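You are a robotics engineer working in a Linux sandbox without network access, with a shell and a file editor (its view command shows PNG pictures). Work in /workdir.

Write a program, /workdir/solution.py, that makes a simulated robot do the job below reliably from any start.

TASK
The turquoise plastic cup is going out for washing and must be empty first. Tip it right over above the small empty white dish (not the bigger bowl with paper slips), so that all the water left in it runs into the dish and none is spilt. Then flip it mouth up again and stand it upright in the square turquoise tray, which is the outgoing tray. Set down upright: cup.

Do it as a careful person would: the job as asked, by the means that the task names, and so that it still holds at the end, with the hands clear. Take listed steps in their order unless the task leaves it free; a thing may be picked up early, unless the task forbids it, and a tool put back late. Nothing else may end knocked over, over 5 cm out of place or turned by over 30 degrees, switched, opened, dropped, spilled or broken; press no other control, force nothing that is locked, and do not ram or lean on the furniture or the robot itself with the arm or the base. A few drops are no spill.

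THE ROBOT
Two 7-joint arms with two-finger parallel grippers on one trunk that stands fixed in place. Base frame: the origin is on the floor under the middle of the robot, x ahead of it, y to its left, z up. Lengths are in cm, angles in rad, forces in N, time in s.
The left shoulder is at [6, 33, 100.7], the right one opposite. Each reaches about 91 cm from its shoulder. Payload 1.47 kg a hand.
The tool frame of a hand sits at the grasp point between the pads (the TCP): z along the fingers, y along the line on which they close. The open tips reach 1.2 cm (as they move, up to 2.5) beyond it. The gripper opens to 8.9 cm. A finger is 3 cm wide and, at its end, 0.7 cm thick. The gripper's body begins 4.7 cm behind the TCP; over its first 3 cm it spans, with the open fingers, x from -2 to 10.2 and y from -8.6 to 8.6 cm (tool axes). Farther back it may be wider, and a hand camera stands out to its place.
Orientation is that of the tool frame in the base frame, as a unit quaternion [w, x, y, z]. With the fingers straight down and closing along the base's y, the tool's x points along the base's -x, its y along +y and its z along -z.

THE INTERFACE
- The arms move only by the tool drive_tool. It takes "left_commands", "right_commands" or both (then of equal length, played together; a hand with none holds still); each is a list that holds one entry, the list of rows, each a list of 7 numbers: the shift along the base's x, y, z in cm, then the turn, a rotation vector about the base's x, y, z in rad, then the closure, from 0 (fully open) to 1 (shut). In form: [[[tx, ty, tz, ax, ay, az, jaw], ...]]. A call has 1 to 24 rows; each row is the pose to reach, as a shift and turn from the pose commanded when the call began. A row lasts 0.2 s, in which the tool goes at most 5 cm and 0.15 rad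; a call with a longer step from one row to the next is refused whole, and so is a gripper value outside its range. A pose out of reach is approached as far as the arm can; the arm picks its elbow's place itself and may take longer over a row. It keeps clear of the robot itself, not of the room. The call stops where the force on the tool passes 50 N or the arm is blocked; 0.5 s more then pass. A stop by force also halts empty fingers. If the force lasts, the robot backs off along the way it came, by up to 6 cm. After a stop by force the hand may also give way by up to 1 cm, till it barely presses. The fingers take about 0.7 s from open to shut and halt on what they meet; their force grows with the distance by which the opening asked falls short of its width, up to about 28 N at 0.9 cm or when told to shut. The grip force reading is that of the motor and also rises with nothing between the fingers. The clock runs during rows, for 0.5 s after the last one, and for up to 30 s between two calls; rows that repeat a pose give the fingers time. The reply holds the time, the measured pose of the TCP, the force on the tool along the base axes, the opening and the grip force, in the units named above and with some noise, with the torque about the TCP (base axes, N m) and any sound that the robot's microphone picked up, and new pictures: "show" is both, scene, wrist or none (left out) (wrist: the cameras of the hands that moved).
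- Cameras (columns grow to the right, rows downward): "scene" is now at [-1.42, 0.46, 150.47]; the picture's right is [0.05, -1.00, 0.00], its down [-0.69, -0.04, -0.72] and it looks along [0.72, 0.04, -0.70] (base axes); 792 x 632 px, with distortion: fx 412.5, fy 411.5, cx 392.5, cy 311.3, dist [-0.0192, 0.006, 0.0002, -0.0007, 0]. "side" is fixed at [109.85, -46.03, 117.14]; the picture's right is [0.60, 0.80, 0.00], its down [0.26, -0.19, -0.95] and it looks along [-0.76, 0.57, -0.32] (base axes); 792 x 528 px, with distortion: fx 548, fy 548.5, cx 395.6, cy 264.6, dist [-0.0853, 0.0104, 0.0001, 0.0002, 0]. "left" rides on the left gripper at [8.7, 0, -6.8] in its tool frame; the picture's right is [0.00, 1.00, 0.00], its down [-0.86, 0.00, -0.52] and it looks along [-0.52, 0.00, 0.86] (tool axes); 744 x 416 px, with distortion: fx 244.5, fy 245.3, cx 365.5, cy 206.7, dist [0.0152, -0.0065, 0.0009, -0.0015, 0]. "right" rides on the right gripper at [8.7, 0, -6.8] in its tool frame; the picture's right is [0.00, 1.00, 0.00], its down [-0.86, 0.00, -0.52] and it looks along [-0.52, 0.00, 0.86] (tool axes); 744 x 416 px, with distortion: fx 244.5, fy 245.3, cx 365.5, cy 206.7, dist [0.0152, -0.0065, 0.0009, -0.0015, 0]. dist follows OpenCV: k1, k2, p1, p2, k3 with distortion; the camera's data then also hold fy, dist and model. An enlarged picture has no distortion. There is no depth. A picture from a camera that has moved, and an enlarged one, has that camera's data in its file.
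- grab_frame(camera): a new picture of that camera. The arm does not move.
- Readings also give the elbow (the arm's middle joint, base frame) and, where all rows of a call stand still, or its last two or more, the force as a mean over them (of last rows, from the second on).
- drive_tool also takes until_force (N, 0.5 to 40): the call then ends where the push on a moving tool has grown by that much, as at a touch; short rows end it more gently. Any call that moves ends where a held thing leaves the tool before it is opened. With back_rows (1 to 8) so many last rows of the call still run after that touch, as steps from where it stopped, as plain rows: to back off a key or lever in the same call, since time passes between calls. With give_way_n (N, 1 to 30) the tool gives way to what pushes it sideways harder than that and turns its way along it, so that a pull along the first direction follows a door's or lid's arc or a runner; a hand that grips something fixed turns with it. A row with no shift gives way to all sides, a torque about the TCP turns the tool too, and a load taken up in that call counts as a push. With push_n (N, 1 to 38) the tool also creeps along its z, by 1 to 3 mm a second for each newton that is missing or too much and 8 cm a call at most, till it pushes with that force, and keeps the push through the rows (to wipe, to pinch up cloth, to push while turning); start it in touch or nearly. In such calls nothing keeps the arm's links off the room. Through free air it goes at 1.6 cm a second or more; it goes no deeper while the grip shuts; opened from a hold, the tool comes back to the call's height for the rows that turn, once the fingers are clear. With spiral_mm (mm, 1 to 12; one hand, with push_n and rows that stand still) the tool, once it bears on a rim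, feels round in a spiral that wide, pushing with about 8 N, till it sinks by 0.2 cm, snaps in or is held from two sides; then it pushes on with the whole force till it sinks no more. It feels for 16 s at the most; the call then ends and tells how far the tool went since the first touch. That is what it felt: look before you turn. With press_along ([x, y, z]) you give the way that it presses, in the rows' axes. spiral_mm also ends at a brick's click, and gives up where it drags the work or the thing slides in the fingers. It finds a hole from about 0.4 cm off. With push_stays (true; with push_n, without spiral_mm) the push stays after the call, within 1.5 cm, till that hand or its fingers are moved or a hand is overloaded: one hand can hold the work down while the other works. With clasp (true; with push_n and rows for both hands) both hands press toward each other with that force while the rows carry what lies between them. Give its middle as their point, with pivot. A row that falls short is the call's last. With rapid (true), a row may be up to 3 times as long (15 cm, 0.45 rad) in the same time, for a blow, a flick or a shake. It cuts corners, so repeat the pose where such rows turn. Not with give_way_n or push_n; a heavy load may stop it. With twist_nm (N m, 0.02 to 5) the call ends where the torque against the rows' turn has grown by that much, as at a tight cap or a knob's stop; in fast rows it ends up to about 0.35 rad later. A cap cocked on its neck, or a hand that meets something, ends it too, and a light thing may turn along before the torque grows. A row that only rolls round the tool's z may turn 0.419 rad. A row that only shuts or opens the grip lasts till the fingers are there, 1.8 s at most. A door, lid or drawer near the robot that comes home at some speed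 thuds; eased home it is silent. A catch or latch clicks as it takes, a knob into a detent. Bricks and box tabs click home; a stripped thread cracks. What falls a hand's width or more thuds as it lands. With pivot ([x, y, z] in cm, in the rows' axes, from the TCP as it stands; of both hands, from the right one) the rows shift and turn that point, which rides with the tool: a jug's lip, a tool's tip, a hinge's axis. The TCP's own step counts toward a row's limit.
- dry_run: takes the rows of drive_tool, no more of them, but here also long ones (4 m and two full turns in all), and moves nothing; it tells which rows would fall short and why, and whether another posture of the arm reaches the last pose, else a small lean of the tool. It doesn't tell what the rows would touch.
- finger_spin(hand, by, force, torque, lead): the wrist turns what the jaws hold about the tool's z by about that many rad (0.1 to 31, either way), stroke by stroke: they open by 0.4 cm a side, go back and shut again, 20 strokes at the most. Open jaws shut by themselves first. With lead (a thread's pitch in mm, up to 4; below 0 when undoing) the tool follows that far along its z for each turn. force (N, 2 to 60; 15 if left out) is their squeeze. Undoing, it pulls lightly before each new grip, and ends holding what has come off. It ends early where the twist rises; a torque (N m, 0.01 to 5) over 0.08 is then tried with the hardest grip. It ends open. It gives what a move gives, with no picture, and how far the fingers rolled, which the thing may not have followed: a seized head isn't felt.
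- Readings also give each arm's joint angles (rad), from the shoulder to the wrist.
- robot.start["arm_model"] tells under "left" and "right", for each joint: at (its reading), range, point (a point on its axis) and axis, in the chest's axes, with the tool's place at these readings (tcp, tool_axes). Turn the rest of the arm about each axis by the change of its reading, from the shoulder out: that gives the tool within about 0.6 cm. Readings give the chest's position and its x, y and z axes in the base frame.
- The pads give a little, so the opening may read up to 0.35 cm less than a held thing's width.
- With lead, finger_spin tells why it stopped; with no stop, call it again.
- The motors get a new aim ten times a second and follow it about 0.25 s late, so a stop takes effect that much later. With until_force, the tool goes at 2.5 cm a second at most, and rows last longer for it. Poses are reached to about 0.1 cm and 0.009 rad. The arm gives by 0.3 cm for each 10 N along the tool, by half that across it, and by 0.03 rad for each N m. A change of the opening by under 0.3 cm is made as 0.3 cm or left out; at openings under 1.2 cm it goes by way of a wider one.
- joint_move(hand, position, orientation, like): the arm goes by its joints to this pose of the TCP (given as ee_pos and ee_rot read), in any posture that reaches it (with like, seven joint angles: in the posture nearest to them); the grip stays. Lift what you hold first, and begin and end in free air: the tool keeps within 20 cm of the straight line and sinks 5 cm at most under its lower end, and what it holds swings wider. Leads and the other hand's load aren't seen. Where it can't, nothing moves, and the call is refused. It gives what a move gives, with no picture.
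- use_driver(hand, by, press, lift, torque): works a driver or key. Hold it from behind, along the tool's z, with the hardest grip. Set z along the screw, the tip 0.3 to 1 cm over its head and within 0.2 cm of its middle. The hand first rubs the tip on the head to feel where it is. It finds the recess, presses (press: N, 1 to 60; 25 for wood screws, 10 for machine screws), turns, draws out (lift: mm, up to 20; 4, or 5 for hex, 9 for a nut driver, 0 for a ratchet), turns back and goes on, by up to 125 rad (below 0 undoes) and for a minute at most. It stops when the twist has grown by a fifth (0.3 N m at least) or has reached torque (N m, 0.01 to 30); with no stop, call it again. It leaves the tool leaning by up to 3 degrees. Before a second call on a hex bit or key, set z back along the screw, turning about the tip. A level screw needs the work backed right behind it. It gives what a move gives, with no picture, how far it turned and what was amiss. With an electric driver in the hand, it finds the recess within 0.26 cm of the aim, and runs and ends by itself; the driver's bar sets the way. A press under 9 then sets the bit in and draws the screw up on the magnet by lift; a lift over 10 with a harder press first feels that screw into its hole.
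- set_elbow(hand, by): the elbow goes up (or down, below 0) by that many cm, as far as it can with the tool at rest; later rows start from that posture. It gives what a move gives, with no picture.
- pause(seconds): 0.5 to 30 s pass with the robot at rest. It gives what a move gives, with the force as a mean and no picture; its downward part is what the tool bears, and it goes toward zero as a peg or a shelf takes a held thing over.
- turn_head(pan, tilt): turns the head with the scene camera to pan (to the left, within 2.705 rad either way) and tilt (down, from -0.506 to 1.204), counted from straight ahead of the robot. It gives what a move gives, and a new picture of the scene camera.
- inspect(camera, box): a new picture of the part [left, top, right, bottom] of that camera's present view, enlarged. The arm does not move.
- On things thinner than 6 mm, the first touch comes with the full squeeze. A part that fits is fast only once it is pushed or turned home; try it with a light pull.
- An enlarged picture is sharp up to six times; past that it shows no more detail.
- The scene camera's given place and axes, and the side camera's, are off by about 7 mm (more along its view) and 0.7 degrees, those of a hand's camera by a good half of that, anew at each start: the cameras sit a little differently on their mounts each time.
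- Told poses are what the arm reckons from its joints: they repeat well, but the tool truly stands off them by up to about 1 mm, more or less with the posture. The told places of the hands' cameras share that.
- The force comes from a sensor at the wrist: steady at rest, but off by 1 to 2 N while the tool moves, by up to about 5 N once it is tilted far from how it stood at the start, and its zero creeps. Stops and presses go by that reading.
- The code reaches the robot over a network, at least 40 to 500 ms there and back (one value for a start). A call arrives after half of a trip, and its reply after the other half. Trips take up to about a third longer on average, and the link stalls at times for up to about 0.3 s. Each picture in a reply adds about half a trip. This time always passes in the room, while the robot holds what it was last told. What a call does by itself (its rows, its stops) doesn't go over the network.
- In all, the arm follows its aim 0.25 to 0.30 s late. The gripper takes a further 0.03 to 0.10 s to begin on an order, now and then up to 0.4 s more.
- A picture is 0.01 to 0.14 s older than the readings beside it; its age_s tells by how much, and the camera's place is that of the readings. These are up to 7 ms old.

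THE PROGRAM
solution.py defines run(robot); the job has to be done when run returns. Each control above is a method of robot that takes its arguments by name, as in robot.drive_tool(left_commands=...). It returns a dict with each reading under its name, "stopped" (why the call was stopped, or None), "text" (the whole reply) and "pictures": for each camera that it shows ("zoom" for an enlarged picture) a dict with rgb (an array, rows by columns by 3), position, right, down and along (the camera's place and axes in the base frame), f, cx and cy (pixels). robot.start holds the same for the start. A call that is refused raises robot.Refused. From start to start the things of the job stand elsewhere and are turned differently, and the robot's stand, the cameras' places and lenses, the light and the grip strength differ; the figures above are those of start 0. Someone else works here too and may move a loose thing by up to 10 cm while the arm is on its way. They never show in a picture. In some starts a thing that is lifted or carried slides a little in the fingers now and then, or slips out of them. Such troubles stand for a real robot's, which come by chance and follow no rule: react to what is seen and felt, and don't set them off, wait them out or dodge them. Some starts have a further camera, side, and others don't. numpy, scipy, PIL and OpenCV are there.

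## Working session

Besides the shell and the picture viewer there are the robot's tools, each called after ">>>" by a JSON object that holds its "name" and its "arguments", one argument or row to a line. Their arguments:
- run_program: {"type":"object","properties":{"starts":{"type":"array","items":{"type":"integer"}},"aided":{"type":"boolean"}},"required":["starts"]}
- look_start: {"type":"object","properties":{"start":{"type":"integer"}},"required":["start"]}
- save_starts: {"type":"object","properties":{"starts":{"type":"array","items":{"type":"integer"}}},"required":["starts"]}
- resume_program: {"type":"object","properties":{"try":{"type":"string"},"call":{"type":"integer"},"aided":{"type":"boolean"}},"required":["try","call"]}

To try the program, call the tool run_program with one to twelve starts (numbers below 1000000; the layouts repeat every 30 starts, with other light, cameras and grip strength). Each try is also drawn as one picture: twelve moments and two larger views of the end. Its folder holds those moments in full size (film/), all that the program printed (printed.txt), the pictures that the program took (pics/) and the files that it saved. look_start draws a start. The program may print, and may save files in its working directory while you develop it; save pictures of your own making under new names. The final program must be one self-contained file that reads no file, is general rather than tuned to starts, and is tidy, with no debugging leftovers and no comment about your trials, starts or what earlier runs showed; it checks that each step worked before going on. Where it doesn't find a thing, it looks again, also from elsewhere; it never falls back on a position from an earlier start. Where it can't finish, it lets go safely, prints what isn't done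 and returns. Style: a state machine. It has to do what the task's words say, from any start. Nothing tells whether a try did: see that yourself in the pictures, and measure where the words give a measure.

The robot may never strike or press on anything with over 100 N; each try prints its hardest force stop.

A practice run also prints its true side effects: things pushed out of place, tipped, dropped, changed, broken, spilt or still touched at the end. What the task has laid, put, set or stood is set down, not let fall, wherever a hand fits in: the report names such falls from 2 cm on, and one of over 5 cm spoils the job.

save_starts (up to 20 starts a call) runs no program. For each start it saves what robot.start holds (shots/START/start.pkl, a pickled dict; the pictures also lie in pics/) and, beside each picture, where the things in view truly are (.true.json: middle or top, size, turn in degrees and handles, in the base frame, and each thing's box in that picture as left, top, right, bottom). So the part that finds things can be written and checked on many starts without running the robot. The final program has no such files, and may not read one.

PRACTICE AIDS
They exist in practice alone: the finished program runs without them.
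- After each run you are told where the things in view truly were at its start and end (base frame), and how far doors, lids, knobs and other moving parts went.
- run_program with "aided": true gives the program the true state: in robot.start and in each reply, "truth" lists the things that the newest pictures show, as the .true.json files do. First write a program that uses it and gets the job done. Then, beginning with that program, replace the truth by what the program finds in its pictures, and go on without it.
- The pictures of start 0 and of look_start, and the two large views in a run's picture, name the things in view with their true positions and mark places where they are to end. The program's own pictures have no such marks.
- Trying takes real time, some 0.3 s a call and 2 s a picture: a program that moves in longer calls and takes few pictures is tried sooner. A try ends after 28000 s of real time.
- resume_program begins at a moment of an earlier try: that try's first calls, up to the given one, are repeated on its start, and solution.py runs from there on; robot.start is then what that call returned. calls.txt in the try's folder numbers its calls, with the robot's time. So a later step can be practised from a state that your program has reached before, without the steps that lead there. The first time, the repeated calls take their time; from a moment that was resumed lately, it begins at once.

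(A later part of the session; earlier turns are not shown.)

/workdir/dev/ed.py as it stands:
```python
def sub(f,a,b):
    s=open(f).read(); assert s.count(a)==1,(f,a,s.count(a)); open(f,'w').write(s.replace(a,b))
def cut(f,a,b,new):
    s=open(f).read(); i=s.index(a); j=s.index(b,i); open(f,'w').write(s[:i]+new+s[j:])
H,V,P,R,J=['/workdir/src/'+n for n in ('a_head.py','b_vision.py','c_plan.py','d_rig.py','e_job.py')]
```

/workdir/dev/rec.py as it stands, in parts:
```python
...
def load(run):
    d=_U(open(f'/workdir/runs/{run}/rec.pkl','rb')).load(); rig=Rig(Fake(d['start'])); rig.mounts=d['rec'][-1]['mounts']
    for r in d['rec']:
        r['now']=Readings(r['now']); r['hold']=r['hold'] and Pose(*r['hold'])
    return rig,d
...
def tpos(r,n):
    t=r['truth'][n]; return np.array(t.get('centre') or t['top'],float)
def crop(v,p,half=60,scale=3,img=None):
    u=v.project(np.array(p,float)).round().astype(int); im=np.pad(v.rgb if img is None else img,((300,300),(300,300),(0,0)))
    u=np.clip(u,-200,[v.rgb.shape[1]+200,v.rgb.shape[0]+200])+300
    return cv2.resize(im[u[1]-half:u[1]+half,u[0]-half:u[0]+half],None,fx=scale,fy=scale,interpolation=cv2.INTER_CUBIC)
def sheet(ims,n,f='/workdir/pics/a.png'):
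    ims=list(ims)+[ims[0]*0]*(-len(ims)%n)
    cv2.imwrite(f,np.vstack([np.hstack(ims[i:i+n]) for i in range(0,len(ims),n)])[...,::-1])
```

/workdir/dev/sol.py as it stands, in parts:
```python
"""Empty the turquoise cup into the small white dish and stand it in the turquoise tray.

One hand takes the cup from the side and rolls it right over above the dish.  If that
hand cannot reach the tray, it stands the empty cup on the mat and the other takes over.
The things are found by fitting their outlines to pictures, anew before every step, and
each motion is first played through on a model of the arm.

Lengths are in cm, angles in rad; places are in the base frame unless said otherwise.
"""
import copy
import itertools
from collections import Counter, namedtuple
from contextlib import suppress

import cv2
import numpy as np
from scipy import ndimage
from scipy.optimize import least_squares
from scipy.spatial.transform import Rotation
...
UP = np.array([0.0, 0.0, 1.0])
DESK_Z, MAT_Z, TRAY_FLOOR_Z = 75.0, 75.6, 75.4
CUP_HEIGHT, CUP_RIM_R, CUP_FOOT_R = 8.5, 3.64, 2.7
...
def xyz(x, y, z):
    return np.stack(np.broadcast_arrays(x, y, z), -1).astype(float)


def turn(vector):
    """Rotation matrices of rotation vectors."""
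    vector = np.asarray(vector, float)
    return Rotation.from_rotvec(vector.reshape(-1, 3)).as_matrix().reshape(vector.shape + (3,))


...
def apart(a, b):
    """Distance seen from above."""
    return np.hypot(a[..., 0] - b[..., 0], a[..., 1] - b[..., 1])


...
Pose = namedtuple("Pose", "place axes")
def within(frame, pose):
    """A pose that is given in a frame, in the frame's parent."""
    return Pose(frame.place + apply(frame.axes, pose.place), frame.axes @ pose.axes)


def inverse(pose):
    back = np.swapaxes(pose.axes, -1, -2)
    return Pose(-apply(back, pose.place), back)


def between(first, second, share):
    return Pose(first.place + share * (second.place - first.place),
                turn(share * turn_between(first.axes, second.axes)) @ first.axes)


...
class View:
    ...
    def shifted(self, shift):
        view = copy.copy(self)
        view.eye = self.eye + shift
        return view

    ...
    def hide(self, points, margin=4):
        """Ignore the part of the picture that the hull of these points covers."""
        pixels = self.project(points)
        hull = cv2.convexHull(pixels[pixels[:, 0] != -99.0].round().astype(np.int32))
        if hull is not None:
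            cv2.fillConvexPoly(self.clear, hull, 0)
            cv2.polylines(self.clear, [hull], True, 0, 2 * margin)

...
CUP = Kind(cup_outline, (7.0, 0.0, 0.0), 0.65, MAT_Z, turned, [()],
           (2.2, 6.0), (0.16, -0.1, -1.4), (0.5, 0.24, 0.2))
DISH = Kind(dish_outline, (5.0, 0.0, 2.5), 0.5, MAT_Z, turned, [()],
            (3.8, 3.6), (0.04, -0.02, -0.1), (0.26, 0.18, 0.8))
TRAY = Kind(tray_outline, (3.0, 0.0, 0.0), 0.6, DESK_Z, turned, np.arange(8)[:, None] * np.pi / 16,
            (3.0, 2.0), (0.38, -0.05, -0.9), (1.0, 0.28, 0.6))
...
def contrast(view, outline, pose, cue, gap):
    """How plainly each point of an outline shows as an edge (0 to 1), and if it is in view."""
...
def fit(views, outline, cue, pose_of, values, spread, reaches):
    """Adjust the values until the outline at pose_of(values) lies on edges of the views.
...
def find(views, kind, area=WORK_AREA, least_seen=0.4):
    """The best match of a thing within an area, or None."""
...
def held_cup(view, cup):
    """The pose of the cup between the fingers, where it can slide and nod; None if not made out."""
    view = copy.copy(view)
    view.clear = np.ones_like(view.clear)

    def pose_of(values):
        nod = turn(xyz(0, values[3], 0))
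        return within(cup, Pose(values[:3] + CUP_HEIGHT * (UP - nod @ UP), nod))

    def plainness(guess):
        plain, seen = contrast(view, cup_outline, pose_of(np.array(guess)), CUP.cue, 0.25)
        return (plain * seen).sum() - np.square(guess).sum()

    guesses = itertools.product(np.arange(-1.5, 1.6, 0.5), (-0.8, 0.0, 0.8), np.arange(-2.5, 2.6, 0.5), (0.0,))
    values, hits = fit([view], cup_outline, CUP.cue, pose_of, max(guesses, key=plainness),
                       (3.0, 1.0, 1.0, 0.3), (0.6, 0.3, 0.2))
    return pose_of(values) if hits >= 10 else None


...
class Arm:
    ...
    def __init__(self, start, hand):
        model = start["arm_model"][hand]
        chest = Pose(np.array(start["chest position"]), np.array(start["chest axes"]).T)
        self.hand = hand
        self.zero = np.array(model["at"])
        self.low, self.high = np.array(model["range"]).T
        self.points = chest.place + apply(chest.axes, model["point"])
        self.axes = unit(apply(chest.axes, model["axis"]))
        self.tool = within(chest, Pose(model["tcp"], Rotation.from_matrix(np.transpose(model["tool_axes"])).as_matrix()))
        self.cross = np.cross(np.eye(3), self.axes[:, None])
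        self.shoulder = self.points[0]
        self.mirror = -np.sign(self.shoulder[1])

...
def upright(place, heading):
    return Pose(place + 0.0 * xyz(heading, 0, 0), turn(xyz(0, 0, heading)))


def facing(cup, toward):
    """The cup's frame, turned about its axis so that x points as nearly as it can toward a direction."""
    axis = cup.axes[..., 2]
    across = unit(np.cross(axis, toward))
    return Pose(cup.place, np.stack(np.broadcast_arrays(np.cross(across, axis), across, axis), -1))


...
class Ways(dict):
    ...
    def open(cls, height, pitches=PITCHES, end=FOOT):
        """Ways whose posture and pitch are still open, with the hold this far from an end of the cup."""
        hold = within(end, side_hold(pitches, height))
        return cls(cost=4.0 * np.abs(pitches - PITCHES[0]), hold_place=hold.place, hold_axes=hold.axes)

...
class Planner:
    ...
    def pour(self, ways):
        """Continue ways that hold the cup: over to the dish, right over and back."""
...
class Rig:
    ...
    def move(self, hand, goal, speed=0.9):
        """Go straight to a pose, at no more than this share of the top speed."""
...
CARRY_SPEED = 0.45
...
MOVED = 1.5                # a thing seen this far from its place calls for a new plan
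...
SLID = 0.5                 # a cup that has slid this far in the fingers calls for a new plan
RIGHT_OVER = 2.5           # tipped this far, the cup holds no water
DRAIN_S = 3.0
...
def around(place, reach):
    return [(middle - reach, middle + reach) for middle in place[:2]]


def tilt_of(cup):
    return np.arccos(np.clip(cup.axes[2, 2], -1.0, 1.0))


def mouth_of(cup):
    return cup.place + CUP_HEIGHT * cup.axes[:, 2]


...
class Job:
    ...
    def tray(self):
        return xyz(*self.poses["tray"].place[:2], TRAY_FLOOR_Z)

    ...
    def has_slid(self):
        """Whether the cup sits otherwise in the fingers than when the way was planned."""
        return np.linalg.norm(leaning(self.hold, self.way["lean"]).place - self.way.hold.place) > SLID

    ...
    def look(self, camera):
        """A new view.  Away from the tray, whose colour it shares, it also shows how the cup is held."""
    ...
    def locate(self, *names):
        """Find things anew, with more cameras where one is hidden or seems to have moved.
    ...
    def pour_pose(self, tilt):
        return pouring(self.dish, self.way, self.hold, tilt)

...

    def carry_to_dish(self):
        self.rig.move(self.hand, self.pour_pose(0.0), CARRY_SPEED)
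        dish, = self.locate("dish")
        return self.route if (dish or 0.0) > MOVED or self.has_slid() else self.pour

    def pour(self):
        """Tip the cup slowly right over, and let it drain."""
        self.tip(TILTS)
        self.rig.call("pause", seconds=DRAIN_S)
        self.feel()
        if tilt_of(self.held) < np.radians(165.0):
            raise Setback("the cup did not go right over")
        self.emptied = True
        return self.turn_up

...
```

```bash
cd /workdir; cat dev/wrap.py; cat build.sh devbuild.sh; cat dev/t39.py; cat dev/ed.py
```

```text
# ======== development wrapper (not part of the final program)
import pickle as _pk, time as _tm, traceback as _tb
np.set_printoptions(precision=2, suppress=True, linewidth=220)
_SLIDE = False; _LOG = []; _REC = []; _TR = {}
def _l(*a): _LOG.append(" ".join(str(x) for x in a))
_NAMES = {"brush water cup": "cup", "white sorting dish": "dish", "scrap tray": "tray"}
def _truth(reply, tag):
    for t in reply.get("truth") or []:
        n = _NAMES.get(t.get("name"))
        if n and ("centre" in t or "top" in t):
            p = np.array(t.get("centre") or t["top"], float)
            if n in _TR and n != "cup" and np.linalg.norm(p[:2] - _TR[n][0][:2]) > 0.5: _l("   !! MOVED", n, _TR[n][0], p, tag)
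            _TR[n] = (p, t)
_call = Rig.call
def _call2(self, control, **k):
    try: r = _call(self, control, **k)
    except Setback as e: _l("   REFUSED", control, e); raise
    job = self.job; now = self.now
    if control == "grab_frame":
        _truth(now, k["camera"])
        _REC.append(dict(camera=k["camera"], now={a: b for a, b in now.items() if a != "text"}, hold=job.hold and tuple(job.hold), hand=job.hand,
                         places={n: p.place for n, p in job.poses.items()}, poses={n: (p.place, p.axes) for n, p in job.poses.items()}, mounts=dict(self.mounts), state=job.state_name, truth={n: v[1] for n, v in _TR.items()}))
    else:
        h = k.get("hand") or next((x for x in HANDS if x + "_commands" in k), job.hand)
        _l("     ", control, h, "t", now.get("time_s"), now[h + "_ee_pos"], now.joints(h), "w", now.width(h), now[h + "_finger_force"], "F", now[h + "_contact_force"], r or "",
           *[v for a, v in now.items() if "sound" in a or "heard" in a])
        if _SLIDE and job.state_name in ("pour", "turn_up") and now.get("truth") is not None:
            q = self.robot.grab_frame(camera=h); _truth(q, "x"); t = now.tool(h); c = _TR["cup"]
            _l("   cup in tool", (c[0] - t.place) @ t.axes, "tilt true", c[1].get("tilt"), "est %.0f" % np.degrees(tilt_of(job.held)), {a: b for a, b in c[1].items() if a not in ("name", "box", "size", "centre", "yaw", "tilt")})
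    return r
Rig.call = _call2
def _state(name):
    f = getattr(Job, name)
    def g(self):
        self.state_name = name; t0 = _tm.process_time(); _l(name.upper())
        try: r = f(self)
        except Setback as e: _l("   SETBACK", e); raise
        if name in ("plan", "route", "regrip", "turn_up") and self.way is not None:
            w = self.way
            _l("   way", self.hand, "cpu %.1f" % (_tm.process_time() - t0), "cost %.2f" % w["cost"], "pitch %.0f" % np.degrees(np.arcsin(-w["hold_axes"][2, 2])),
               *["%s %.0f" % (k, np.degrees(w[k])) for k in ("grasp_heading", "level_heading", "lay_heading", "pour_heading", "put_heading") if k in w], *["%s %s" % (k, w[k]) for k in ("side", "aim", "aside", "spot", "entry", "before") if k in w])
        if name in ("survey", "take_watch"):
            _l("   places", *["%s %s" % (n, p[:2] if n not in _TR else p[:2] - _TR[n][0][:2]) for n, p in ((n, q.place + q.axes @ CUP_MIDDLE) for n, q in self.poses.items())], "cup axis", self.poses["cup"].axes[:, 2] if "cup" in self.poses else None, _TR.get("cup", (0, 0))[1], self.rig.mounts if name == "survey" else {k: v[:2] for k, v in self.biases.items()})
        return r
    g.__name__ = name
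    setattr(Job, name, g)
for _n in "look_afresh survey take_watch plan approach grasp right_up lay_down lift route carry_to_dish pour turn_up carry_to_tray regrip set_down release check start_over recover give_up finish".split():
    _state(_n)
_locate = Job.locate
def _locate2(self, *names, **k):
    n0 = len(_REC); r = _locate(self, *names, **k)
    _l("   locate", [x["camera"] for x in _REC[n0:]], *["%s moved %s at %s err %s;" % (n, m if m is None else "%.2f" % m, self.poses[n].place[:2], (self.poses[n].place + self.poses[n].axes @ CUP_MIDDLE)[:2] - _TR[n][0][:2] if n in _TR else "") for n, m in zip(names, r)])
    if self.hold is not None:
        c = self.held; mid = c.place + 0.5 * CUP_HEIGHT * c.axes[:, 2]
        _l("   hold", self.hold.place, "pitch %.1f" % np.degrees(np.arcsin(-self.hold.axes[2, 2])), *(("err", mid - _TR["cup"][0], {a: b for a, b in _TR["cup"][1].items() if a not in ("name", "box", "size", "centre")}) if "cup" in _TR else ()))
    return r
Job.locate = _locate2
def run(robot):
    job = Job(robot); job.rig.job = job; job.state_name = ""
    _truth(robot.start, "start")
    try: job.run()
    except Exception: print(_tb.format_exc()[-900:]); _l(_tb.format_exc())
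    open("log.txt", "w").write("\n".join(_LOG) + "\n")
    _pk.dump(dict(start={a: b for a, b in robot.start.items() if a != "pictures"}, rec=_REC, desk=job.desk and job.desk.__dict__), open("rec.pkl", "wb"))
_DROP = False
if _DROP:
    _ctt = Job.carry_to_tray
    def carry_to_tray(self):
        if not hasattr(self, "did_drop"):
            self.did_drop = True
            rng = np.random.default_rng(int(abs(self.tray[0] * 1e4)))
            goal = carrying(self.tray, self.way["put_heading"], self.way.hold)
            gap = rng.uniform(4.0, 7.5); share = 1 - gap / apart(goal.place, self.tool.place)
            self.rig.move(self.hand, between(self.tool, goal, share), 0.6)
            w = self.rig.openings[self.hand]; self.rig.grip(self.hand, OPEN_WIDTH); self.rig.grip(self.hand, w)
            _l("   TESTDROP", gap)
            raise Setback("test drop")
        return _ctt(self)
    Job.carry_to_tray = carry_to_tray
_MOVE = True
if _MOVE:
    # a thing is reported at a false place until some moment, which is as if it were then moved
    _CASES = [("cup", "approach", 0), ("cup", "approach", 1), ("cup", "approach", 2), ("dish", "approach", 1), ("dish", "carry_to_dish", 0),
              ("tray", "pour", 0), ("tray", "carry_to_tray", 0), ("dish", "lift", 0), ("tray", "approach", 1), ("cup", "approach", 1), ("dish", "carry_to_dish", 0), ("tray", "carry_to_tray", 0)]
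    _M = {}
    _search = Job.search
    def _search2(self, name, views, area=WORK_AREA, least_seen=0.4):
        if not _M:
            seed = int(_TR["cup"][0][0] * 10 + 0.5) if "cup" in _TR else 0
            rng = np.random.default_rng(seed + 7); _M["case"] = _CASES[seed % len(_CASES)]; n = _M["case"][0]; _M["on"] = True; _M["n"] = 0
            for _ in range(99):
                a = rng.uniform(0, 6.28); d = rng.uniform(3, 10) * xyz(np.cos(a), np.sin(a), 0); p = _TR[n][0] - d
                if all(apart(p, v[0]) > 14 for k, v in _TR.items() if k != n) and 38 < p[0] < 86 and abs(p[1]) < 24: break
            _M["d"] = d; _l("   !! FAKE", _M["case"], d)
        if not (_M["on"] and name == _M["case"][0]):
            if _M["on"] and _M["case"][0] in self.poses:
                n = _M["case"][0]; old = self.poses[n]; self.poses[n] = Pose(old.place + _M["d"], old.axes)
                try: return _search(self, name, views, area, least_seen)
                finally: self.poses[n] = old
            return _search(self, name, views, area, least_seen)
        d = _M["d"]; f = _search(self, name, views, area if area is WORK_AREA else [(a + d[k], b + d[k]) for k, (a, b) in enumerate(area)], least_seen)
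        return f and Found(f.place - d, f.axes, f.score)
    Job.search = _search2
    _desk = Desk.__init__
    def _desk2(self, views, known): _desk(self, views, known + [(_TR[_M["case"][0]][0], 7.5)])
    Desk.__init__ = _desk2
    _call3 = Rig.call
    def _call4(self, control, **k):
        if _M.get("on") and control != "grab_frame" and self.job.state_name == _M["case"][1]:
            if control == "drive_tool": _M["n"] += 1
            if _M["n"] >= _M["case"][2]: _M["on"] = False; _l("   !! NOW MOVED")
        return _call3(self, control, **k)
    Rig.call = _call4
#!/bin/bash
cd /workdir; cat src/[a-z]_*.py > ${1:-solution.py}
#!/bin/bash
cd /workdir; ./build.sh dev/sol.py; cat dev/sol.py dev/wrap.py > solution.py; python3 -m py_compile solution.py
from rec import *
ims=[]; rows=[]
for run in sorted(glob.glob('/workdir/runs/01[1289]_start*')+glob.glob('/workdir/runs/00[789]_start*')):
    run=run.split('/')[-1]; rig,d=load(run); R=d['rec']
    for i,r in enumerate(R):
        if r['state']=='grasp' and r['camera']==r['hand'] and r['truth']['cup'].get('tilt')==0:
            tool=r['now'].tool(r['hand']); pitch=np.degrees(np.arcsin(-tool.axes[2,2]))
            e=facing(upright(xyz(*tpos(r,'cup')[:2],MAT_Z),0.0),tool.axes[:,2]); v=rig.view(r['camera'],r['now']); v.rgb=r['now']['pictures'][r['camera']]['rgb']; f=held_cup(v,e)
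            nod=np.degrees(np.arcsin(f.axes[:,2]@e.axes[:,0])); rows.append((round(pitch),nod,*((mouth_of(f)-mouth_of(e))@e.axes)))
            if pitch>25 and len(ims)<4:
                im=cv2.resize(v.rgb,None,fx=2,fy=2,interpolation=cv2.INTER_CUBIC)
                for q,col in((e,(255,0,0)),(f,(255,255,0))):
                    sh=cup_outline((v.eye-q.place)@q.axes)
                    for u in v.project(q.place+sh.points@q.axes.T)[sh.counts]: cv2.circle(im,tuple(((u+0.5)*2).round().astype(int)),3,col,-1)
                ims.append(im[300:832,430:1030]); print(run,pitch,nod)
rows=np.array(rows)
for p in np.unique(rows[:,0]): a=rows[rows[:,0]==p,1:]; print(p,len(a),a.mean(0),a.std(0))
sheet(ims,2)
def sub(f,a,b):
    s=open(f).read(); assert s.count(a)==1,(f,a,s.count(a)); open(f,'w').write(s.replace(a,b))
def cut(f,a,b,new):
    s=open(f).read(); i=s.index(a); j=s.index(b,i); open(f,'w').write(s[:i]+new+s[j:])
H,V,P,R,J=['/workdir/src/'+n for n in ('a_head.py','b_vision.py','c_plan.py','d_rig.py','e_job.py')]
```

```bash
cd /workdir/dev; sed -i 's/^_MOVE = True/_MOVE = False/' wrap.py; cat rec.py; cat > t40.py <<'EOF'
from rec import *
import sol as S
def mk(body, spread, zcut=-4.6):
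    def hc(view, cup, tool):
        view = copy.copy(view)
        view.clear = np.ones_like(view.clear)
        if body:
            view.hide(tool.place + np.array([(x, y, z) for x in (-1.5, 2.6) for y in (-5.0, 0.0, 5.0) for z in (zcut, -5.2)]) @ tool.axes.T, body)
        def pose_of(values):
            nod = turn(xyz(0, values[3], 0))
            return within(cup, Pose(values[:3] + CUP_HEIGHT * (UP - nod @ UP), nod))
        def plainness(guess):
            plain, seen = contrast(view, cup_outline, pose_of(np.array(guess)), CUP.cue, 0.25)
            return (plain * seen).sum() - np.square(guess).sum()
        guesses = itertools.product(np.arange(-1.5, 1.6, 0.5), (-0.8, 0.0, 0.8), np.arange(-2.5, 2.6, 0.5), (0.0,))
        values, hits = fit([view], cup_outline, CUP.cue, pose_of, max(guesses, key=plainness), (3.0, 1.0, 1.0, spread), (0.6, 0.3, 0.2))
        return pose_of(values) if hits >= 10 else None
    return hc
V={'old':mk(0,0.3),'body4':mk(4,0.3),'body8':mk(8,0.3),'p.1':mk(0,0.1),'body4 p.1':mk(4,0.1),'p.05':mk(0,0.05)}
rows={k:[] for k in V}; held={k:[] for k in V}
for run in sorted(glob.glob('/workdir/runs/01[1289]_start*')+glob.glob('/workdir/runs/00[789]_start*')):
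    run=run.split('/')[-1]; rig,d=load(run); R=d['rec']
    for i,r in enumerate(R):
        if r['camera']!=r['hand'] or 'cup' not in r['truth']: continue
        tool=r['now'].tool(r['hand']); pitch=np.degrees(np.arcsin(-tool.axes[2,2]))
        if r['state']=='grasp' and r['truth']['cup'].get('tilt')==0:
            e=facing(upright(xyz(*tpos(r,'cup')[:2],MAT_Z),0.0),tool.axes[:,2]); v=rig.view(r['camera'],r['now'])
            for k,hc in V.items():
                f=hc(v,e,tool)
                if f is None: print('none',k,run); continue
                nod=np.degrees(np.arcsin(f.axes[:,2]@e.axes[:,0])); rows[k].append((round(pitch),nod,*((mouth_of(f)-mouth_of(e))@e.axes)))
        elif r['hold'] is not None and r['state'] in('route','carry_to_dish','regrip'):
            e=within(tool,inverse(Pose(*r['hold']))); 
            if apart(e.place,r['places']['tray'])<13: continue
            v=rig.view(r['camera'],r['now']); out=[]
            for k,hc in V.items():
                f=hc(v,e,tool)
                out.append(np.nan if f is None else np.degrees(tilt_of(f))*np.sign(f.axes[:,2]@(tool.axes[:,2]*(1,1,0))))
            print(run,r['state'],'pitch %.0f'%pitch,'true',r['truth']['cup'].get('tilt'),'est %.1f'%np.degrees(tilt_of(e)),np.round(out,1))
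for k in V:
    print(k); a0=np.array(rows[k])
    for p in np.unique(a0[:,0]): a=a0[a0[:,0]==p,1:]; print('  ',p,len(a),a.mean(0).round(2),a.std(0).round(2))
EOF
cd /workdir; ./devbuild.sh; cd dev; python3 t40.py > t40.out 2>&1; tail -40 t40.out; grep -c true t40.out; grep true t40.out | awk '$6>=3' | head -60
```

```text
import sys,pickle,glob,time; sys.path.insert(0,'/workdir/dev'); sys.path.insert(0,'/workdir')
from sol import *
import sol
np.set_printoptions(precision=2,suppress=True,linewidth=220)
class Fake:
    def __init__(s,start): s.start=start
class _U(pickle.Unpickler):
    def find_class(s,m,n):
        return getattr(sol,n) if n in('Pose','Readings','Ways') else super().find_class(m,n)
def load(run):
    d=_U(open(f'/workdir/runs/{run}/rec.pkl','rb')).load(); rig=Rig(Fake(d['start'])); rig.mounts=d['rec'][-1]['mounts']
    for r in d['rec']:
        r['now']=Readings(r['now']); r['hold']=r['hold'] and Pose(*r['hold'])
    return rig,d
def view(rig,r):
    v=rig.view(r['camera'],r['now']); v.rgb=r['now']['pictures'][r['camera']]['rgb']
    if r['hold'] is not None: v.hide(cup_hull(within(r['now'].tool(r['hand']),inverse(r['hold']))))
    return v
def tpos(r,n):
    t=r['truth'][n]; return np.array(t.get('centre') or t['top'],float)
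def crop(v,p,half=60,scale=3,img=None):
    u=v.project(np.array(p,float)).round().astype(int); im=np.pad(v.rgb if img is None else img,((300,300),(300,300),(0,0)))
    u=np.clip(u,-200,[v.rgb.shape[1]+200,v.rgb.shape[0]+200])+300
    return cv2.resize(im[u[1]-half:u[1]+half,u[0]-half:u[0]+half],None,fx=scale,fy=scale,interpolation=cv2.INTER_CUBIC)
def sheet(ims,n,f='/workdir/pics/a.png'):
    ims=list(ims)+[ims[0]*0]*(-len(ims)%n)
    cv2.imwrite(f,np.vstack([np.hstack(ims[i:i+n]) for i in range(0,len(ims),n)])[...,::-1])
019_start77 carry_to_dish pitch 15 true 0 est 0.2 [0.7 0.7 0.7 0.6 0.6 0.4]
019_start77 route pitch 14 true 1 est 0.2 [-0.8 -0.8 -0.8 -0.6 -0.6 -0.4]
019_start80 route pitch 15 true 0 est 0.2 [0.2 0.2 0.2 0.3 0.3 0.2]
019_start80 carry_to_dish pitch 15 true 0 est 0.3 [2.6 0.5 0.5 2.5 0.4 2. ]
019_start80 route pitch 15 true 0 est 2.6 [0.5 0.8 0.8 0.9 0.8 1.3]
019_start80 carry_to_dish pitch 15 true 0 est 0.3 [-1.1 -1.1 -1.1 -0.7 -0.7 -0.4]
019_start80 route pitch 16 true 1 est 0.2 [ 0.7  0.7  0.7  0.5  0.5 -0.2]
019_start83 route pitch 15 true 0 est 0.1 [1.3 1.3 1.3 1.2 1.2 0.7]
019_start83 carry_to_dish pitch 14 true 1 est 0.2 [-0.1 -0.1 -0.1  0.1  0.1  0.1]
019_start83 route pitch 14 true 1 est 0.2 [-0.4 -0.4 -0.4 -0.5 -0.5 -0.3]
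old
   15.0 81 [1.4  0.17 0.02 0.09] [0.77 0.11 0.13 0.14]
   21.0 6 [2.64 0.07 0.08 0.11] [0.51 0.14 0.01 0.05]
   28.0 16 [ 5.04  0.29 -0.17  0.12] [1.2  0.09 0.1  0.06]
   36.0 2 [ 7.33  0.21  0.01 -0.04] [0.14 0.02 0.04 0.01]
body4
   15.0 81 [1.41 0.17 0.02 0.09] [0.77 0.11 0.13 0.14]
   21.0 6 [2.64 0.07 0.08 0.11] [0.51 0.14 0.01 0.05]
   28.0 16 [ 4.78  0.29 -0.17  0.12] [1.2  0.08 0.1  0.06]
   36.0 2 [ 5.41  0.16  0.01 -0.08] [1.03 0.   0.04 0.03]
body8
   15.0 81 [1.39 0.17 0.02 0.09] [0.76 0.11 0.13 0.13]
   21.0 6 [2.64 0.07 0.08 0.11] [0.51 0.14 0.01 0.05]
   28.0 16 [ 4.72  0.29 -0.17  0.11] [1.35 0.09 0.1  0.06]
   36.0 2 [ 5.69  0.17  0.01 -0.07] [0.92 0.   0.04 0.02]
p.1
   15.0 81 [1.23 0.17 0.02 0.08] [0.65 0.11 0.13 0.13]
   21.0 6 [2.25 0.06 0.08 0.09] [0.59 0.14 0.01 0.05]
   28.0 16 [ 3.18  0.25 -0.17  0.07] [1.33 0.09 0.1  0.06]
   36.0 2 [ 5.23  0.16  0.01 -0.09] [1.53 0.01 0.05 0.04]
body4 p.1
   15.0 81 [1.23 0.17 0.02 0.08] [0.65 0.11 0.13 0.13]
   21.0 6 [2.25 0.06 0.08 0.09] [0.59 0.14 0.01 0.05]
   28.0 16 [ 2.99  0.25 -0.17  0.07] [1.37 0.09 0.1  0.05]
   36.0 2 [ 2.7   0.1   0.02 -0.13] [1.56 0.02 0.04 0.02]
p.05
   15.0 81 [0.83 0.16 0.02 0.06] [0.52 0.11 0.13 0.12]
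   21.0 6 [1.48 0.05 0.08 0.07] [0.3  0.13 0.01 0.04]
   28.0 16 [ 0.79  0.21 -0.17  0.  ] [0.56 0.07 0.1  0.02]
   36.0 2 [ 0.56  0.05  0.02 -0.16] [0.2  0.02 0.04 0.  ]
236
007_start1 route pitch 15 true 6 est 0.4 [7.4 7.4 7.4 7.3 7.3 7.4]
011_start6 regrip pitch 19 true 7 est 4.5 [4.  4.  4.  4.2 4.2 4.2]
012_start35 route pitch 15 true 5 est 0.1 [3.5 3.5 3.5 3.2 3.2 2.7]
012_start37 route pitch 12 true 3 est 0.2 [ 0.3 -1.1 -1.1  0.3 -1.   0.3]
012_start40 route pitch 14 true 3 est 0.3 [0.6 0.6 0.6 1.9 1.9 0.9]
012_start40 regrip pitch 22 true 12 est 8.8 [10.5 10.5 10.5 10.8 10.8 10.6]
018_start39 route pitch 17 true 4 est 0.3 [-1.7 -1.7 -1.7 -0.1 -0.1  0.5]
018_start44 carry_to_dish pitch 13 true 3 est 0.2 [-0.9 -0.9 -0.9 -0.6 -0.6 -0.4]
018_start45 carry_to_dish pitch 23 true 5 est 0.2 [0.4 1.4 0.6 0.4 1.1 0.2]
018_start45 route pitch 23 true 3 est 0.3 [-0.8 -0.8 -0.8 -0.6 -0.6 -0.5]
018_start50 route pitch 15 true 7 est 0.1 [8.8 8.8 8.8 8.6 8.6 9.2]
018_start50 route pitch 10 true 3 est 0.1 [-1.  -1.  -1.  -1.  -1.  -1.4]
019_start62 route pitch 27 true 5 est 0.4 [3.1 3.1 3.1 2.  2.  1. ]
019_start64 route pitch 28 true 8 est 0.3 [ 1.1 -0.3 -0.4  0.3 -0.3 -0.3]
019_start64 regrip pitch 27 true 9 est 0.1 [-0.9 -0.4 -2.3 -0.3 -0.3  0.1]
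019_start64 route pitch 28 true 8 est 0.4 [ 0.9 -0.1 -0.5  0.6  0.2  0.4]
019_start64 carry_to_dish pitch 27 true 7 est 0.2 [-0.1 -2.2 -2.2 -0.1 -1.1  0.1]
019_start64 route pitch 15 true 4 est 0.1 [3.2 3.2 3.2 2.8 2.8 1.2]
019_start66 carry_to_dish pitch 16 true 4 est 0.3 [0.6 0.6 0.6 0.5 0.5 0.4]
019_start66 route pitch 16 true 5 est 0.1 [-0.3 -0.3 -0.3 -0.3 -0.3 -0.2]
019_start75 route pitch 28 true 6 est 0.2 [10.9 10.9 10.6 10.5 11.2 10.9]
019_start75 route pitch 17 true 5 est 0.2 [1.  0.9 0.7 0.9 0.7 0.5]
019_start75 carry_to_dish pitch 16 true 5 est 0.1 [ 0.3  0.2 -0.3  0.3  0.2  0.2]
019_start75 route pitch 16 true 6 est 0.2 [ 0.2 -0.1 -0.5  0.1 -0.1  0.1]
```

```bash
cd /workdir; grep -l "moved None" runs/01[2-9]_start*/log.txt runs/00[789]*/log.txt | wc -l; for f in runs/01[1-9]_start*/log.txt runs/00[789]*/log.txt; do awk -v f=$f '/^[A-Z_]+$/{s=$0} /moved None/{print f, s, substr($0,1,200)}' $f; done; python3 -m pyflakes dev/sol.py 2>&1 | head; awk 'length>120{print FILENAME": "FNR": "length}' src/*.py
```

```text
25
runs/011_start26/log.txt CARRY_TO_DISH    locate ['right', 'left', 'scene'] dish moved None at [71.26 24.48] err [-0.04  0.18];
runs/011_start6/log.txt CARRY_TO_DISH    locate ['left', 'right', 'scene'] dish moved None at [84.37 29.91] err [-0.43 -0.19];
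runs/011_start8/log.txt CARRY_TO_DISH    locate ['left', 'right', 'scene'] dish moved None at [85.82 24.39] err [0.42 0.29];
runs/012_start32/log.txt APPROACH    locate ['left', 'right', 'scene'] cup moved 0.67 at [81.02 17.98] err [ 0.42 -0.02]; dish moved None at [64.82 14.67] err [-0.08  0.37]; tray moved 0.12 at [ 57.19 -16.25] err [ 0.09 -0.05];
runs/012_start36/log.txt CARRY_TO_DISH    locate ['left', 'right', 'scene'] dish moved None at [84.73 30.31] err [-0.07  0.21];
runs/012_start38/log.txt CARRY_TO_TRAY    locate ['left', 'right', 'scene'] tray moved None at [ 65.48 -26.71] err [-0.02 -0.11];
runs/012_start39/log.txt APPROACH    locate ['left', 'right', 'scene'] cup moved 0.52 at [75.44 30.71] err [0.04 0.51]; dish moved None at [75.68 29.18] err [-0.42 -0.32]; tray moved 0.08 at [ 68.16 -12.9 ] err [-0.14 -0.  ];
runs/015_start39/log.txt APPROACH    locate ['left', 'right', 'scene'] cup moved 2.95 at [72.77 28.22] err [-1.12  0.22]; dish moved None at [75.96 29.7 ] err [-0.14  0.3 ]; tray moved 0.15 at [ 68.23 -12.8 ] err [-0.07  0.1 ];
runs/015_start39/log.txt APPROACH    locate ['left', 'right', 'scene'] cup moved None at [72.77 28.22] err [-1.12  0.22]; dish moved None at [75.96 29.7 ] err [-0.14  0.3 ]; tray moved 0.05 at [ 68.23 -12.85] err [-0.07  0.05];
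runs/015_start39/log.txt APPROACH    locate ['left', 'right', 'scene'] cup moved None at [73.72 26.61] err [-0.67 -0.79]; dish moved None at [75.96 29.7 ] err [-0.14  0.3 ]; tray moved 0.21 at [ 68.27 -12.64] err [-0.03  0.26];
runs/016_start26/log.txt CARRY_TO_DISH    locate ['right', 'left', 'scene'] dish moved None at [71.29 24.43] err [-0.01  0.13];
runs/016_start26/log.txt ROUTE    locate ['right', 'left', 'scene'] tray moved None at [ 55.98 -27.87] err [-0.42 -0.27];
runs/017_start0/log.txt APPROACH    locate ['right', 'left', 'scene'] cup moved 0.33 at [52.68 17.85] err [ 0.78 -0.5 ]; dish moved None at [52.21 17.91] err [-0.19 -0.09]; tray moved 0.81 at [ 54.99 -16.1 ] err [-0.11 -0.3 ];
runs/017_start0/log.txt APPROACH    locate ['right', 'left', 'scene'] cup moved 0.28 at [52.77 17.81] err [ 0.51 -0.51]; dish moved None at [52.21 17.91] err [-0.19 -0.09]; tray moved 0.83 at [ 55.03 -16.09] err [-0.07 -0.29];
runs/017_start0/log.txt ROUTE    locate ['left', 'right', 'scene'] dish moved None at [52.26 18.13] err [-0.14  0.13];
runs/017_start1/log.txt APPROACH    locate ['right', 'left', 'scene'] cup moved 0.73 at [56.94 13.25] err [-0.06  0.55]; dish moved None at [63.96  2.99] err [ 13.76 -15.91]; tray moved 0.28 at [ 77.26 -13.96] err [ 0.26 -0.06];
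runs/017_start12/log.txt APPROACH    locate ['left', 'right', 'scene'] cup moved 0.68 at [59.83 14.23] err [ 0.03 -0.07]; dish moved None at [59.82  0.46] err [ -6.58 -19.84]; tray moved 0.22 at [ 55.51 -22.5 ] err [-0.29 -0.1 ];
runs/017_start7/log.txt ROUTE    locate ['right', 'left', 'scene'] tray moved None at [ 82.58 -10.39] err [0.08 0.01];
runs/017_start7/log.txt ROUTE    locate ['right', 'left', 'scene'] tray moved None at [ 82.58 -10.39] err [0.08 0.01];
runs/018_start45/log.txt CARRY_TO_DISH    locate ['right', 'left', 'scene'] dish moved None at [36.63 19.43] err [-0.07 -0.17];
runs/019_start66/log.txt CARRY_TO_DISH    locate ['left', 'right', 'scene'] dish moved None at [85.06 30.36] err [0.26 0.26];
runs/019_start68/log.txt CARRY_TO_DISH    locate ['left', 'right', 'scene'] dish moved None at [85.72 24.46] err [0.32 0.36];
runs/019_start68/log.txt CARRY_TO_TRAY    locate ['left', 'right', 'scene'] tray moved None at [ 65.73 -26.45] err [0.23 0.15];
runs/019_start75/log.txt CARRY_TO_DISH    locate ['right', 'left', 'scene'] dish moved None at [36.51 19.66] err [-0.19  0.06];
runs/019_start83/log.txt CARRY_TO_DISH    locate ['left', 'right', 'scene'] dish moved None at [84.74 23.98] err [0.24 0.08];
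runs/019_start83/log.txt CARRY_TO_TRAY    locate ['left', 'right', 'scene'] tray moved None at [ 69.78 -21.39] err [-0.02 -0.29];
runs/007_start15/log.txt CARRY_TO_DISH    locate ['right', 'left', 'scene'] dish moved None at [36.34 19.42] err [-0.36 -0.18];
runs/007_start4/log.txt CARRY_TO_DISH    locate ['left', 'right', 'scene'] dish moved None at [77.69 24.36] err [-0.11  0.16];
runs/008_start2/log.txt GRASP    locate ['left', 'right', 'scene'] cup moved None at [80.94 18.12] err [0.34 0.12];
runs/008_start2/log.txt GRASP    locate ['left', 'right', 'scene'] cup moved None at [80.94 18.14] err [0.34 0.14];
runs/008_start2/log.txt GRASP    locate ['left', 'right', 'scene'] cup moved None at [80.95 18.13] err [0.35 0.13];
runs/008_start2/log.txt GRASP    locate ['left', 'right', 'scene'] cup moved None at [80.94 18.15] err [0.34 0.15];
runs/008_start2/log.txt GRASP    locate ['left', 'right', 'scene'] cup moved None at [80.96 18.14] err [0.36 0.14];
runs/008_start2/log.txt GRASP    locate ['left', 'right', 'scene'] cup moved None at [80.94 18.15] err [0.34 0.15];
runs/008_start2/log.txt GRASP    locate ['left', 'right', 'scene'] cup moved None at [80.95 18.15] err [0.35 0.15];
runs/008_start2/log.txt GRASP    locate ['left', 'right', 'scene'] cup moved None at [80.93 18.15] err [0.33 0.15];
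runs/008_start2/log.txt GRASP    locate ['left', 'right', 'scene'] cup moved None at [80.94 18.15] err [0.34 0.15];
runs/008_start2/log.txt GRASP    locate ['left', 'right', 'scene'] cup moved None at [80.94 18.14] err [0.34 0.14];
runs/008_start2/log.txt GRASP    locate ['left', 'right', 'scene'] cup moved None at [80.97 18.18] err [0.37 0.18];
runs/008_start2/log.txt GRASP    locate ['left', 'right', 'scene'] cup moved None at [80.93 18.14] err [0.33 0.14];
runs/008_start7/log.txt CHECK    locate ['right', 'left', 'scene'] cup moved None at [ 82.54 -10.32] err [0.24 0.28]; tray moved 0.50 at [ 82.93 -10.4 ] err [ 0.43 -0.  ];
runs/008_start8/log.txt CARRY_TO_DISH    locate ['left', 'right', 'scene'] dish moved None at [85.82 24.36] err [0.42 0.26];
runs/008_start8/log.txt CARRY_TO_TRAY    locate ['left', 'right', 'scene'] tray moved None at [ 65.36 -26.73] err [-0.14 -0.13];
runs/008_start8/log.txt CHECK    locate ['left', 'right', 'scene'] cup moved None at [ 65.42 -26.84] err [ 8.22 -3.04]; tray moved None at [ 65.36 -26.73] err [ 8.16 -3.23];
runs/008_start9/log.txt GRASP    locate ['left', 'right', 'scene'] cup moved None at [60.37 25.77] err [-0.13  0.17];
runs/008_start9/log.txt GRASP    locate ['left', 'right', 'scene'] cup moved None at [60.38 25.82] err [-0.12  0.22];
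runs/008_start9/log.txt GRASP    locate ['left', 'right', 'scene'] cup moved None at [60.37 25.81] err [-0.13  0.21];
runs/008_start9/log.txt GRASP    locate ['left', 'right', 'scene'] cup moved None at [60.37 25.81] err [-0.13  0.21];
runs/008_start9/log.txt GRASP    locate ['left', 'right', 'scene'] cup moved None at [60.39 25.84] err [-0.11  0.24];
runs/008_start9/log.txt GRASP    locate ['left', 'right', 'scene'] cup moved None at [60.31 25.78] err [-0.19  0.18];
runs/008_start9/log.txt GRASP    locate ['left', 'right', 'scene'] cup moved None at [60.36 25.84] err [-0.14  0.24];
runs/008_start9/log.txt GRASP    locate ['left', 'right', 'scene'] cup moved None at [60.38 25.77] err [-0.12  0.17];
runs/008_start9/log.txt GRASP    locate ['left', 'right', 'scene'] cup moved None at [60.34 25.8 ] err [-0.16  0.2 ];
runs/008_start9/log.txt GRASP    locate ['left', 'right', 'scene'] cup moved None at [60.33 25.74] err [-0.17  0.14];
runs/008_start9/log.txt GRASP    locate ['left', 'right', 'scene'] cup moved None at [60.38 25.86] err [-0.12  0.26];
runs/008_start9/log.txt GRASP    locate ['left', 'right', 'scene'] cup moved None at [60.38 25.81] err [-0.12  0.21];
runs/009_start17/log.txt ROUTE    locate ['right', 'left', 'scene'] tray moved None at [ 53.93 -22.6 ] err [-0.17 -0.1 ];
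runs/009_start23/log.txt CARRY_TO_DISH    locate ['left', 'right', 'scene'] dish moved None at [84.88 24.33] err [0.38 0.43];
runs/009_start23/log.txt CHECK    locate ['left', 'right', 'scene'] cup moved None at [ 69.38 -21.1 ] err [ 0.58 -0.1 ]; tray moved 0.73 at [ 70.05 -21.29] err [ 0.25 -0.19];
runs/009_start25/log.txt CARRY_TO_DISH    locate ['right', 'left', 'scene'] dish moved None at [74.9   2.26] err [0.3  0.16];
runs/009_start25/log.txt ROUTE    locate ['right', 'left', 'scene'] tray moved None at [ 71.46 -14.14] err [-0.24 -0.24];
runs/009_start28/log.txt ROUTE    locate ['right', 'left', 'scene'] tray moved None at [ 76.98 -19.27] err [0.48 0.13];
python3.13: No module named pyflakes
src/c_plan.py: 47: 121
```

```bash
cd /workdir/dev; python3 - <<'EOF'
from ed import *
sub(V,"(3.0, 1.0, 1.0, 0.3), (0.6, 0.3, 0.2))","(3.0, 1.0, 1.0, 0.05), (0.6, 0.3, 0.2))")
EOF
cd ..; ./devbuild.sh; cd dev; cat > t41.py <<'EOF'
from rec import *
import re,ast
ims=[]
for run in "011_start26 011_start6 011_start8 012_start36 016_start26 018_start45 019_start66 019_start68 019_start75 019_start83 009_start23 009_start25 012_start38".split():
    rig,d=load(run); R=d['rec']
    log=open(f'/workdir/runs/{run}/log.txt').read()
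    m=re.findall(r"\{\('.*\}",log)
    b=eval(m[0],{'array':np.array}) if m else {}
    for i,r in enumerate(R):
        if r['state'] in('carry_to_dish','carry_to_tray') and r['camera']=='scene':
            name='dish' if r['state']=='carry_to_dish' else 'tray'
            vs=[]
            for q in R[i-2:i+1]:
                v=view(rig,q)
                if q['camera']!=q['hand']:
                    if (q['camera'],name) not in b: continue
                    v=v.shifted(-np.r_[b[q['camera'],name],0])
                vs.append(v)
            out=[]
            for ls in (0.55,0.4,0.3,0.2):
                f=find(vs,DISH if name=='dish' else TRAY,around(r['places'][name],14.0),ls)
                out.append(None if f is None else (float(round(apart(f.place,tpos(r,name)),2)),float(round(f.score,2))))
            P=Pose(xyz(*tpos(r,name)[:2],MAT_Z),np.eye(3))
            seen=[int(contrast(v,dish_outline,P,DISH.cue,0.45)[1].sum()) for v in vs]
            print(run,name,len(vs),seen,out)
            if name=='dish' and out[0] is None and len(ims)<18:
                for q in R[i-2:i+1]:
                    v=view(rig,q); im=(v.rgb*(0.6+0.4*v.clear[...,None])).astype(np.uint8); ims.append(crop(v,tpos(r,name),100 if q['camera']==q['hand'] else 50,1.2 if q['camera']==q['hand'] else 2.4,im))
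sheet(ims,6)
EOF
python3 t41.py
```

```text
011_start26 dish 3 [0, 23, 3] [None, None, None, None]
011_start6 dish 3 [1, 13, 0] [None, (0.21, 0.67), (0.21, 0.75), (0.21, 0.75)]
011_start8 dish 3 [1, 14, 0] [None, (0.04, 0.64), (0.04, 0.68), (0.04, 0.68)]
012_start36 dish 3 [0, 11, 0] [None, (0.82, 0.51), (0.82, 0.66), (0.82, 0.71)]
016_start26 dish 3 [0, 24, 3] [None, None, None, None]
018_start45 dish 3 [0, 11, 2] [None, (9.8, 0.53), (9.8, 0.53), (9.8, 0.53)]
019_start66 dish 3 [0, 11, 0] [None, (0.54, 0.72), (0.54, 0.76), (0.54, 0.76)]
019_start68 dish 3 [0, 0, 0] [None, None, None, None]
019_start68 tray 3 [0, 2, 0] [None, None, None, (0.63, 0.78)]
019_start75 dish 3 [0, 11, 3] [None, None, (0.12, 0.52), (0.12, 0.52)]
019_start83 dish 3 [0, 12, 0] [None, (0.27, 0.53), (0.27, 0.68), (0.27, 0.68)]
019_start83 tray 3 [0, 3, 0] [None, (0.1, 0.76), (0.1, 0.83), (0.1, 0.83)]
009_start23 dish 2 [0, 0] [None, None, None, None]
009_start25 dish 3 [0, 29, 8] [None, None, None, None]
012_start38 tray 3 [0, 2, 0] [None, (0.09, 0.61), (0.09, 0.77), (0.09, 0.8)]
```

View /workdir/pics/a.png

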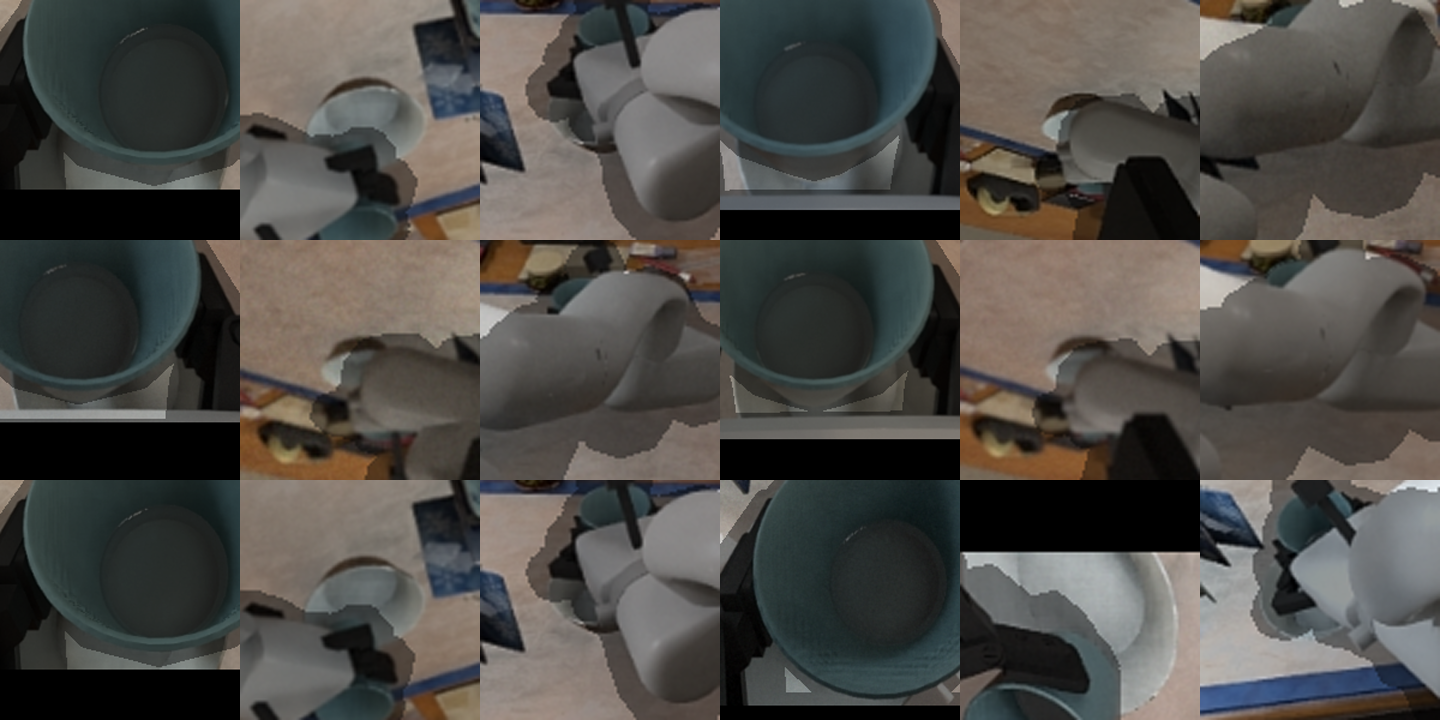

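```bash
cd /workdir/dev; cp -r ../src src_v6; python3 - <<'EOF'
from ed import *
cut(J,"    def carry_to_dish(self):","    def pour(self):",'''    def carry_to_dish(self):
        """Bring the cup over the dish.  If the hand then hides the dish, go part of the way back for a look."""
        origin, goal = self.tool, self.pour_pose(0.0)
        self.rig.move(self.hand, goal, CARRY_SPEED)
        dish, = self.locate("dish")
        if dish is None:
            share = STEP_BACK / max(apart(goal.place, origin.place), STEP_BACK)
            self.rig.move(self.hand, between(goal, origin, share), CARRY_SPEED)
            dish, = self.locate("dish")
            self.rig.move(self.hand, goal, CARRY_SPEED)
        return self.route if (dish or 0.0) > MOVED or self.has_slid() else self.pour

''')
sub(J,"RIGHT_OVER = 2.5 ","STEP_BACK = 18.0           # from over the dish, to see it past the hand\nRIGHT_OVER = 2.5 ")
sub(P,'''        self.tool = within(chest, Pose(model["tcp"], Rotation.from_matrix(np.transpose(model["tool_axes"])).as_matrix()))
''','''        tool_axes = Rotation.from_matrix(np.transpose(model["tool_axes"])).as_matrix()
        self.tool = within(chest, Pose(model["tcp"], tool_axes))
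''')
cut(H,'"""Empty the turquoise cup','import copy','''"""Empty the turquoise cup into the small white dish and stand it in the turquoise tray.

One hand takes the cup from the side and rolls it right over above the dish, while the other
watches.  If that hand cannot reach the tray, or the cup has slid too far in the fingers, it
stands the cup on the mat and either hand takes it anew.  A cup that has fallen is found and
picked up again.  The things are found by fitting their outlines to pictures, anew before
every step, and each motion is first played through on a model of the arm.

The states of Job, on the usual way:
    look_afresh, survey, take_watch, plan, approach, grasp, lift, route, carry_to_dish, pour,
    turn_up, route, carry_to_tray, set_down, release, check, finish
and off it:
    start_over (a thing was moved), regrip (the hold won't do), right_up and lay_down (the cup
    has fallen over), recover (a step failed), give_up

Lengths are in cm, angles in rad; places are in the base frame unless said otherwise.
"""
''')
EOF
cd ..; cat > build.sh <<'EOF'
#!/bin/bash
cd /workdir; python3 - "${1:-solution.py}" <<'PY'
import glob,sys
parts=[open(f).read().strip("\n") for f in sorted(glob.glob("src/[a-z]_*.py"))]
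open(sys.argv[1],"w").write("\n\n\n".join(parts)+"\n")
PY
EOF
./devbuild.sh; python3 - <<'EOF'
import ast,re,collections
s=open('/workdir/dev/sol.py').read(); t=ast.parse(s)
names=set()
for n in ast.walk(t):
    if isinstance(n,(ast.FunctionDef,ast.ClassDef)): names.add(n.name)
    elif isinstance(n,ast.Name) and isinstance(n.ctx,ast.Store): names.add(n.id)
    elif isinstance(n,ast.Attribute) and isinstance(n.ctx,ast.Store): names.add(n.attr)
    elif isinstance(n,ast.alias): names.add((n.asname or n.name).split('.')[0])
loads=collections.Counter([n.id for n in ast.walk(t) if isinstance(n,ast.Name) and isinstance(n.ctx,ast.Load)]+[n.attr for n in ast.walk(t) if isinstance(n,ast.Attribute) and isinstance(n.ctx,ast.Load)])
print('unused',[n for n in names if not loads[n]])
for f in ast.walk(t):
    if isinstance(f,ast.FunctionDef):
        used={n.id for n in ast.walk(f) if isinstance(n,ast.Name) and isinstance(n.ctx,ast.Load)}
        u=[a.arg for a in f.args.args if a.arg not in used and a.arg!='self']+[n.id for n in ast.walk(f) if isinstance(n,ast.Name) and isinstance(n.ctx,ast.Store) and n.id not in used and n.id!='_']
        if u: print(f.name,u)
print([i+1 for i,l in enumerate(s.split('\n')) if len(l)>120], len(s.split('\n')))
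print(re.findall(r'.*(?:open\(|truth|start [0-9]|trial|debug).*',s))
EOF
```

```text
unused ['_', '__init__']
dish_outline ['eye']
finger_outline ['eye']
[] 1537
['        def misses(trial):', '            pose = pose_of(trial)', '    def open(cls, height, pitches=PITCHES, end=FOOT):', '        ways = self.pick_up(Ways.open(POUR_HOLD, PICK_UP_PITCHES), cup)', '        ways = self.pick_up(Ways.open(POUR_HOLD, PICK_UP_PITCHES, MOUTH), cup).best(20)', '            return self.planner(hand).put(Ways.open(CARRY_HOLD), self.tray).best(120)', '        return self.planner(hand).pour(Ways.open(POUR_HOLD))']
```

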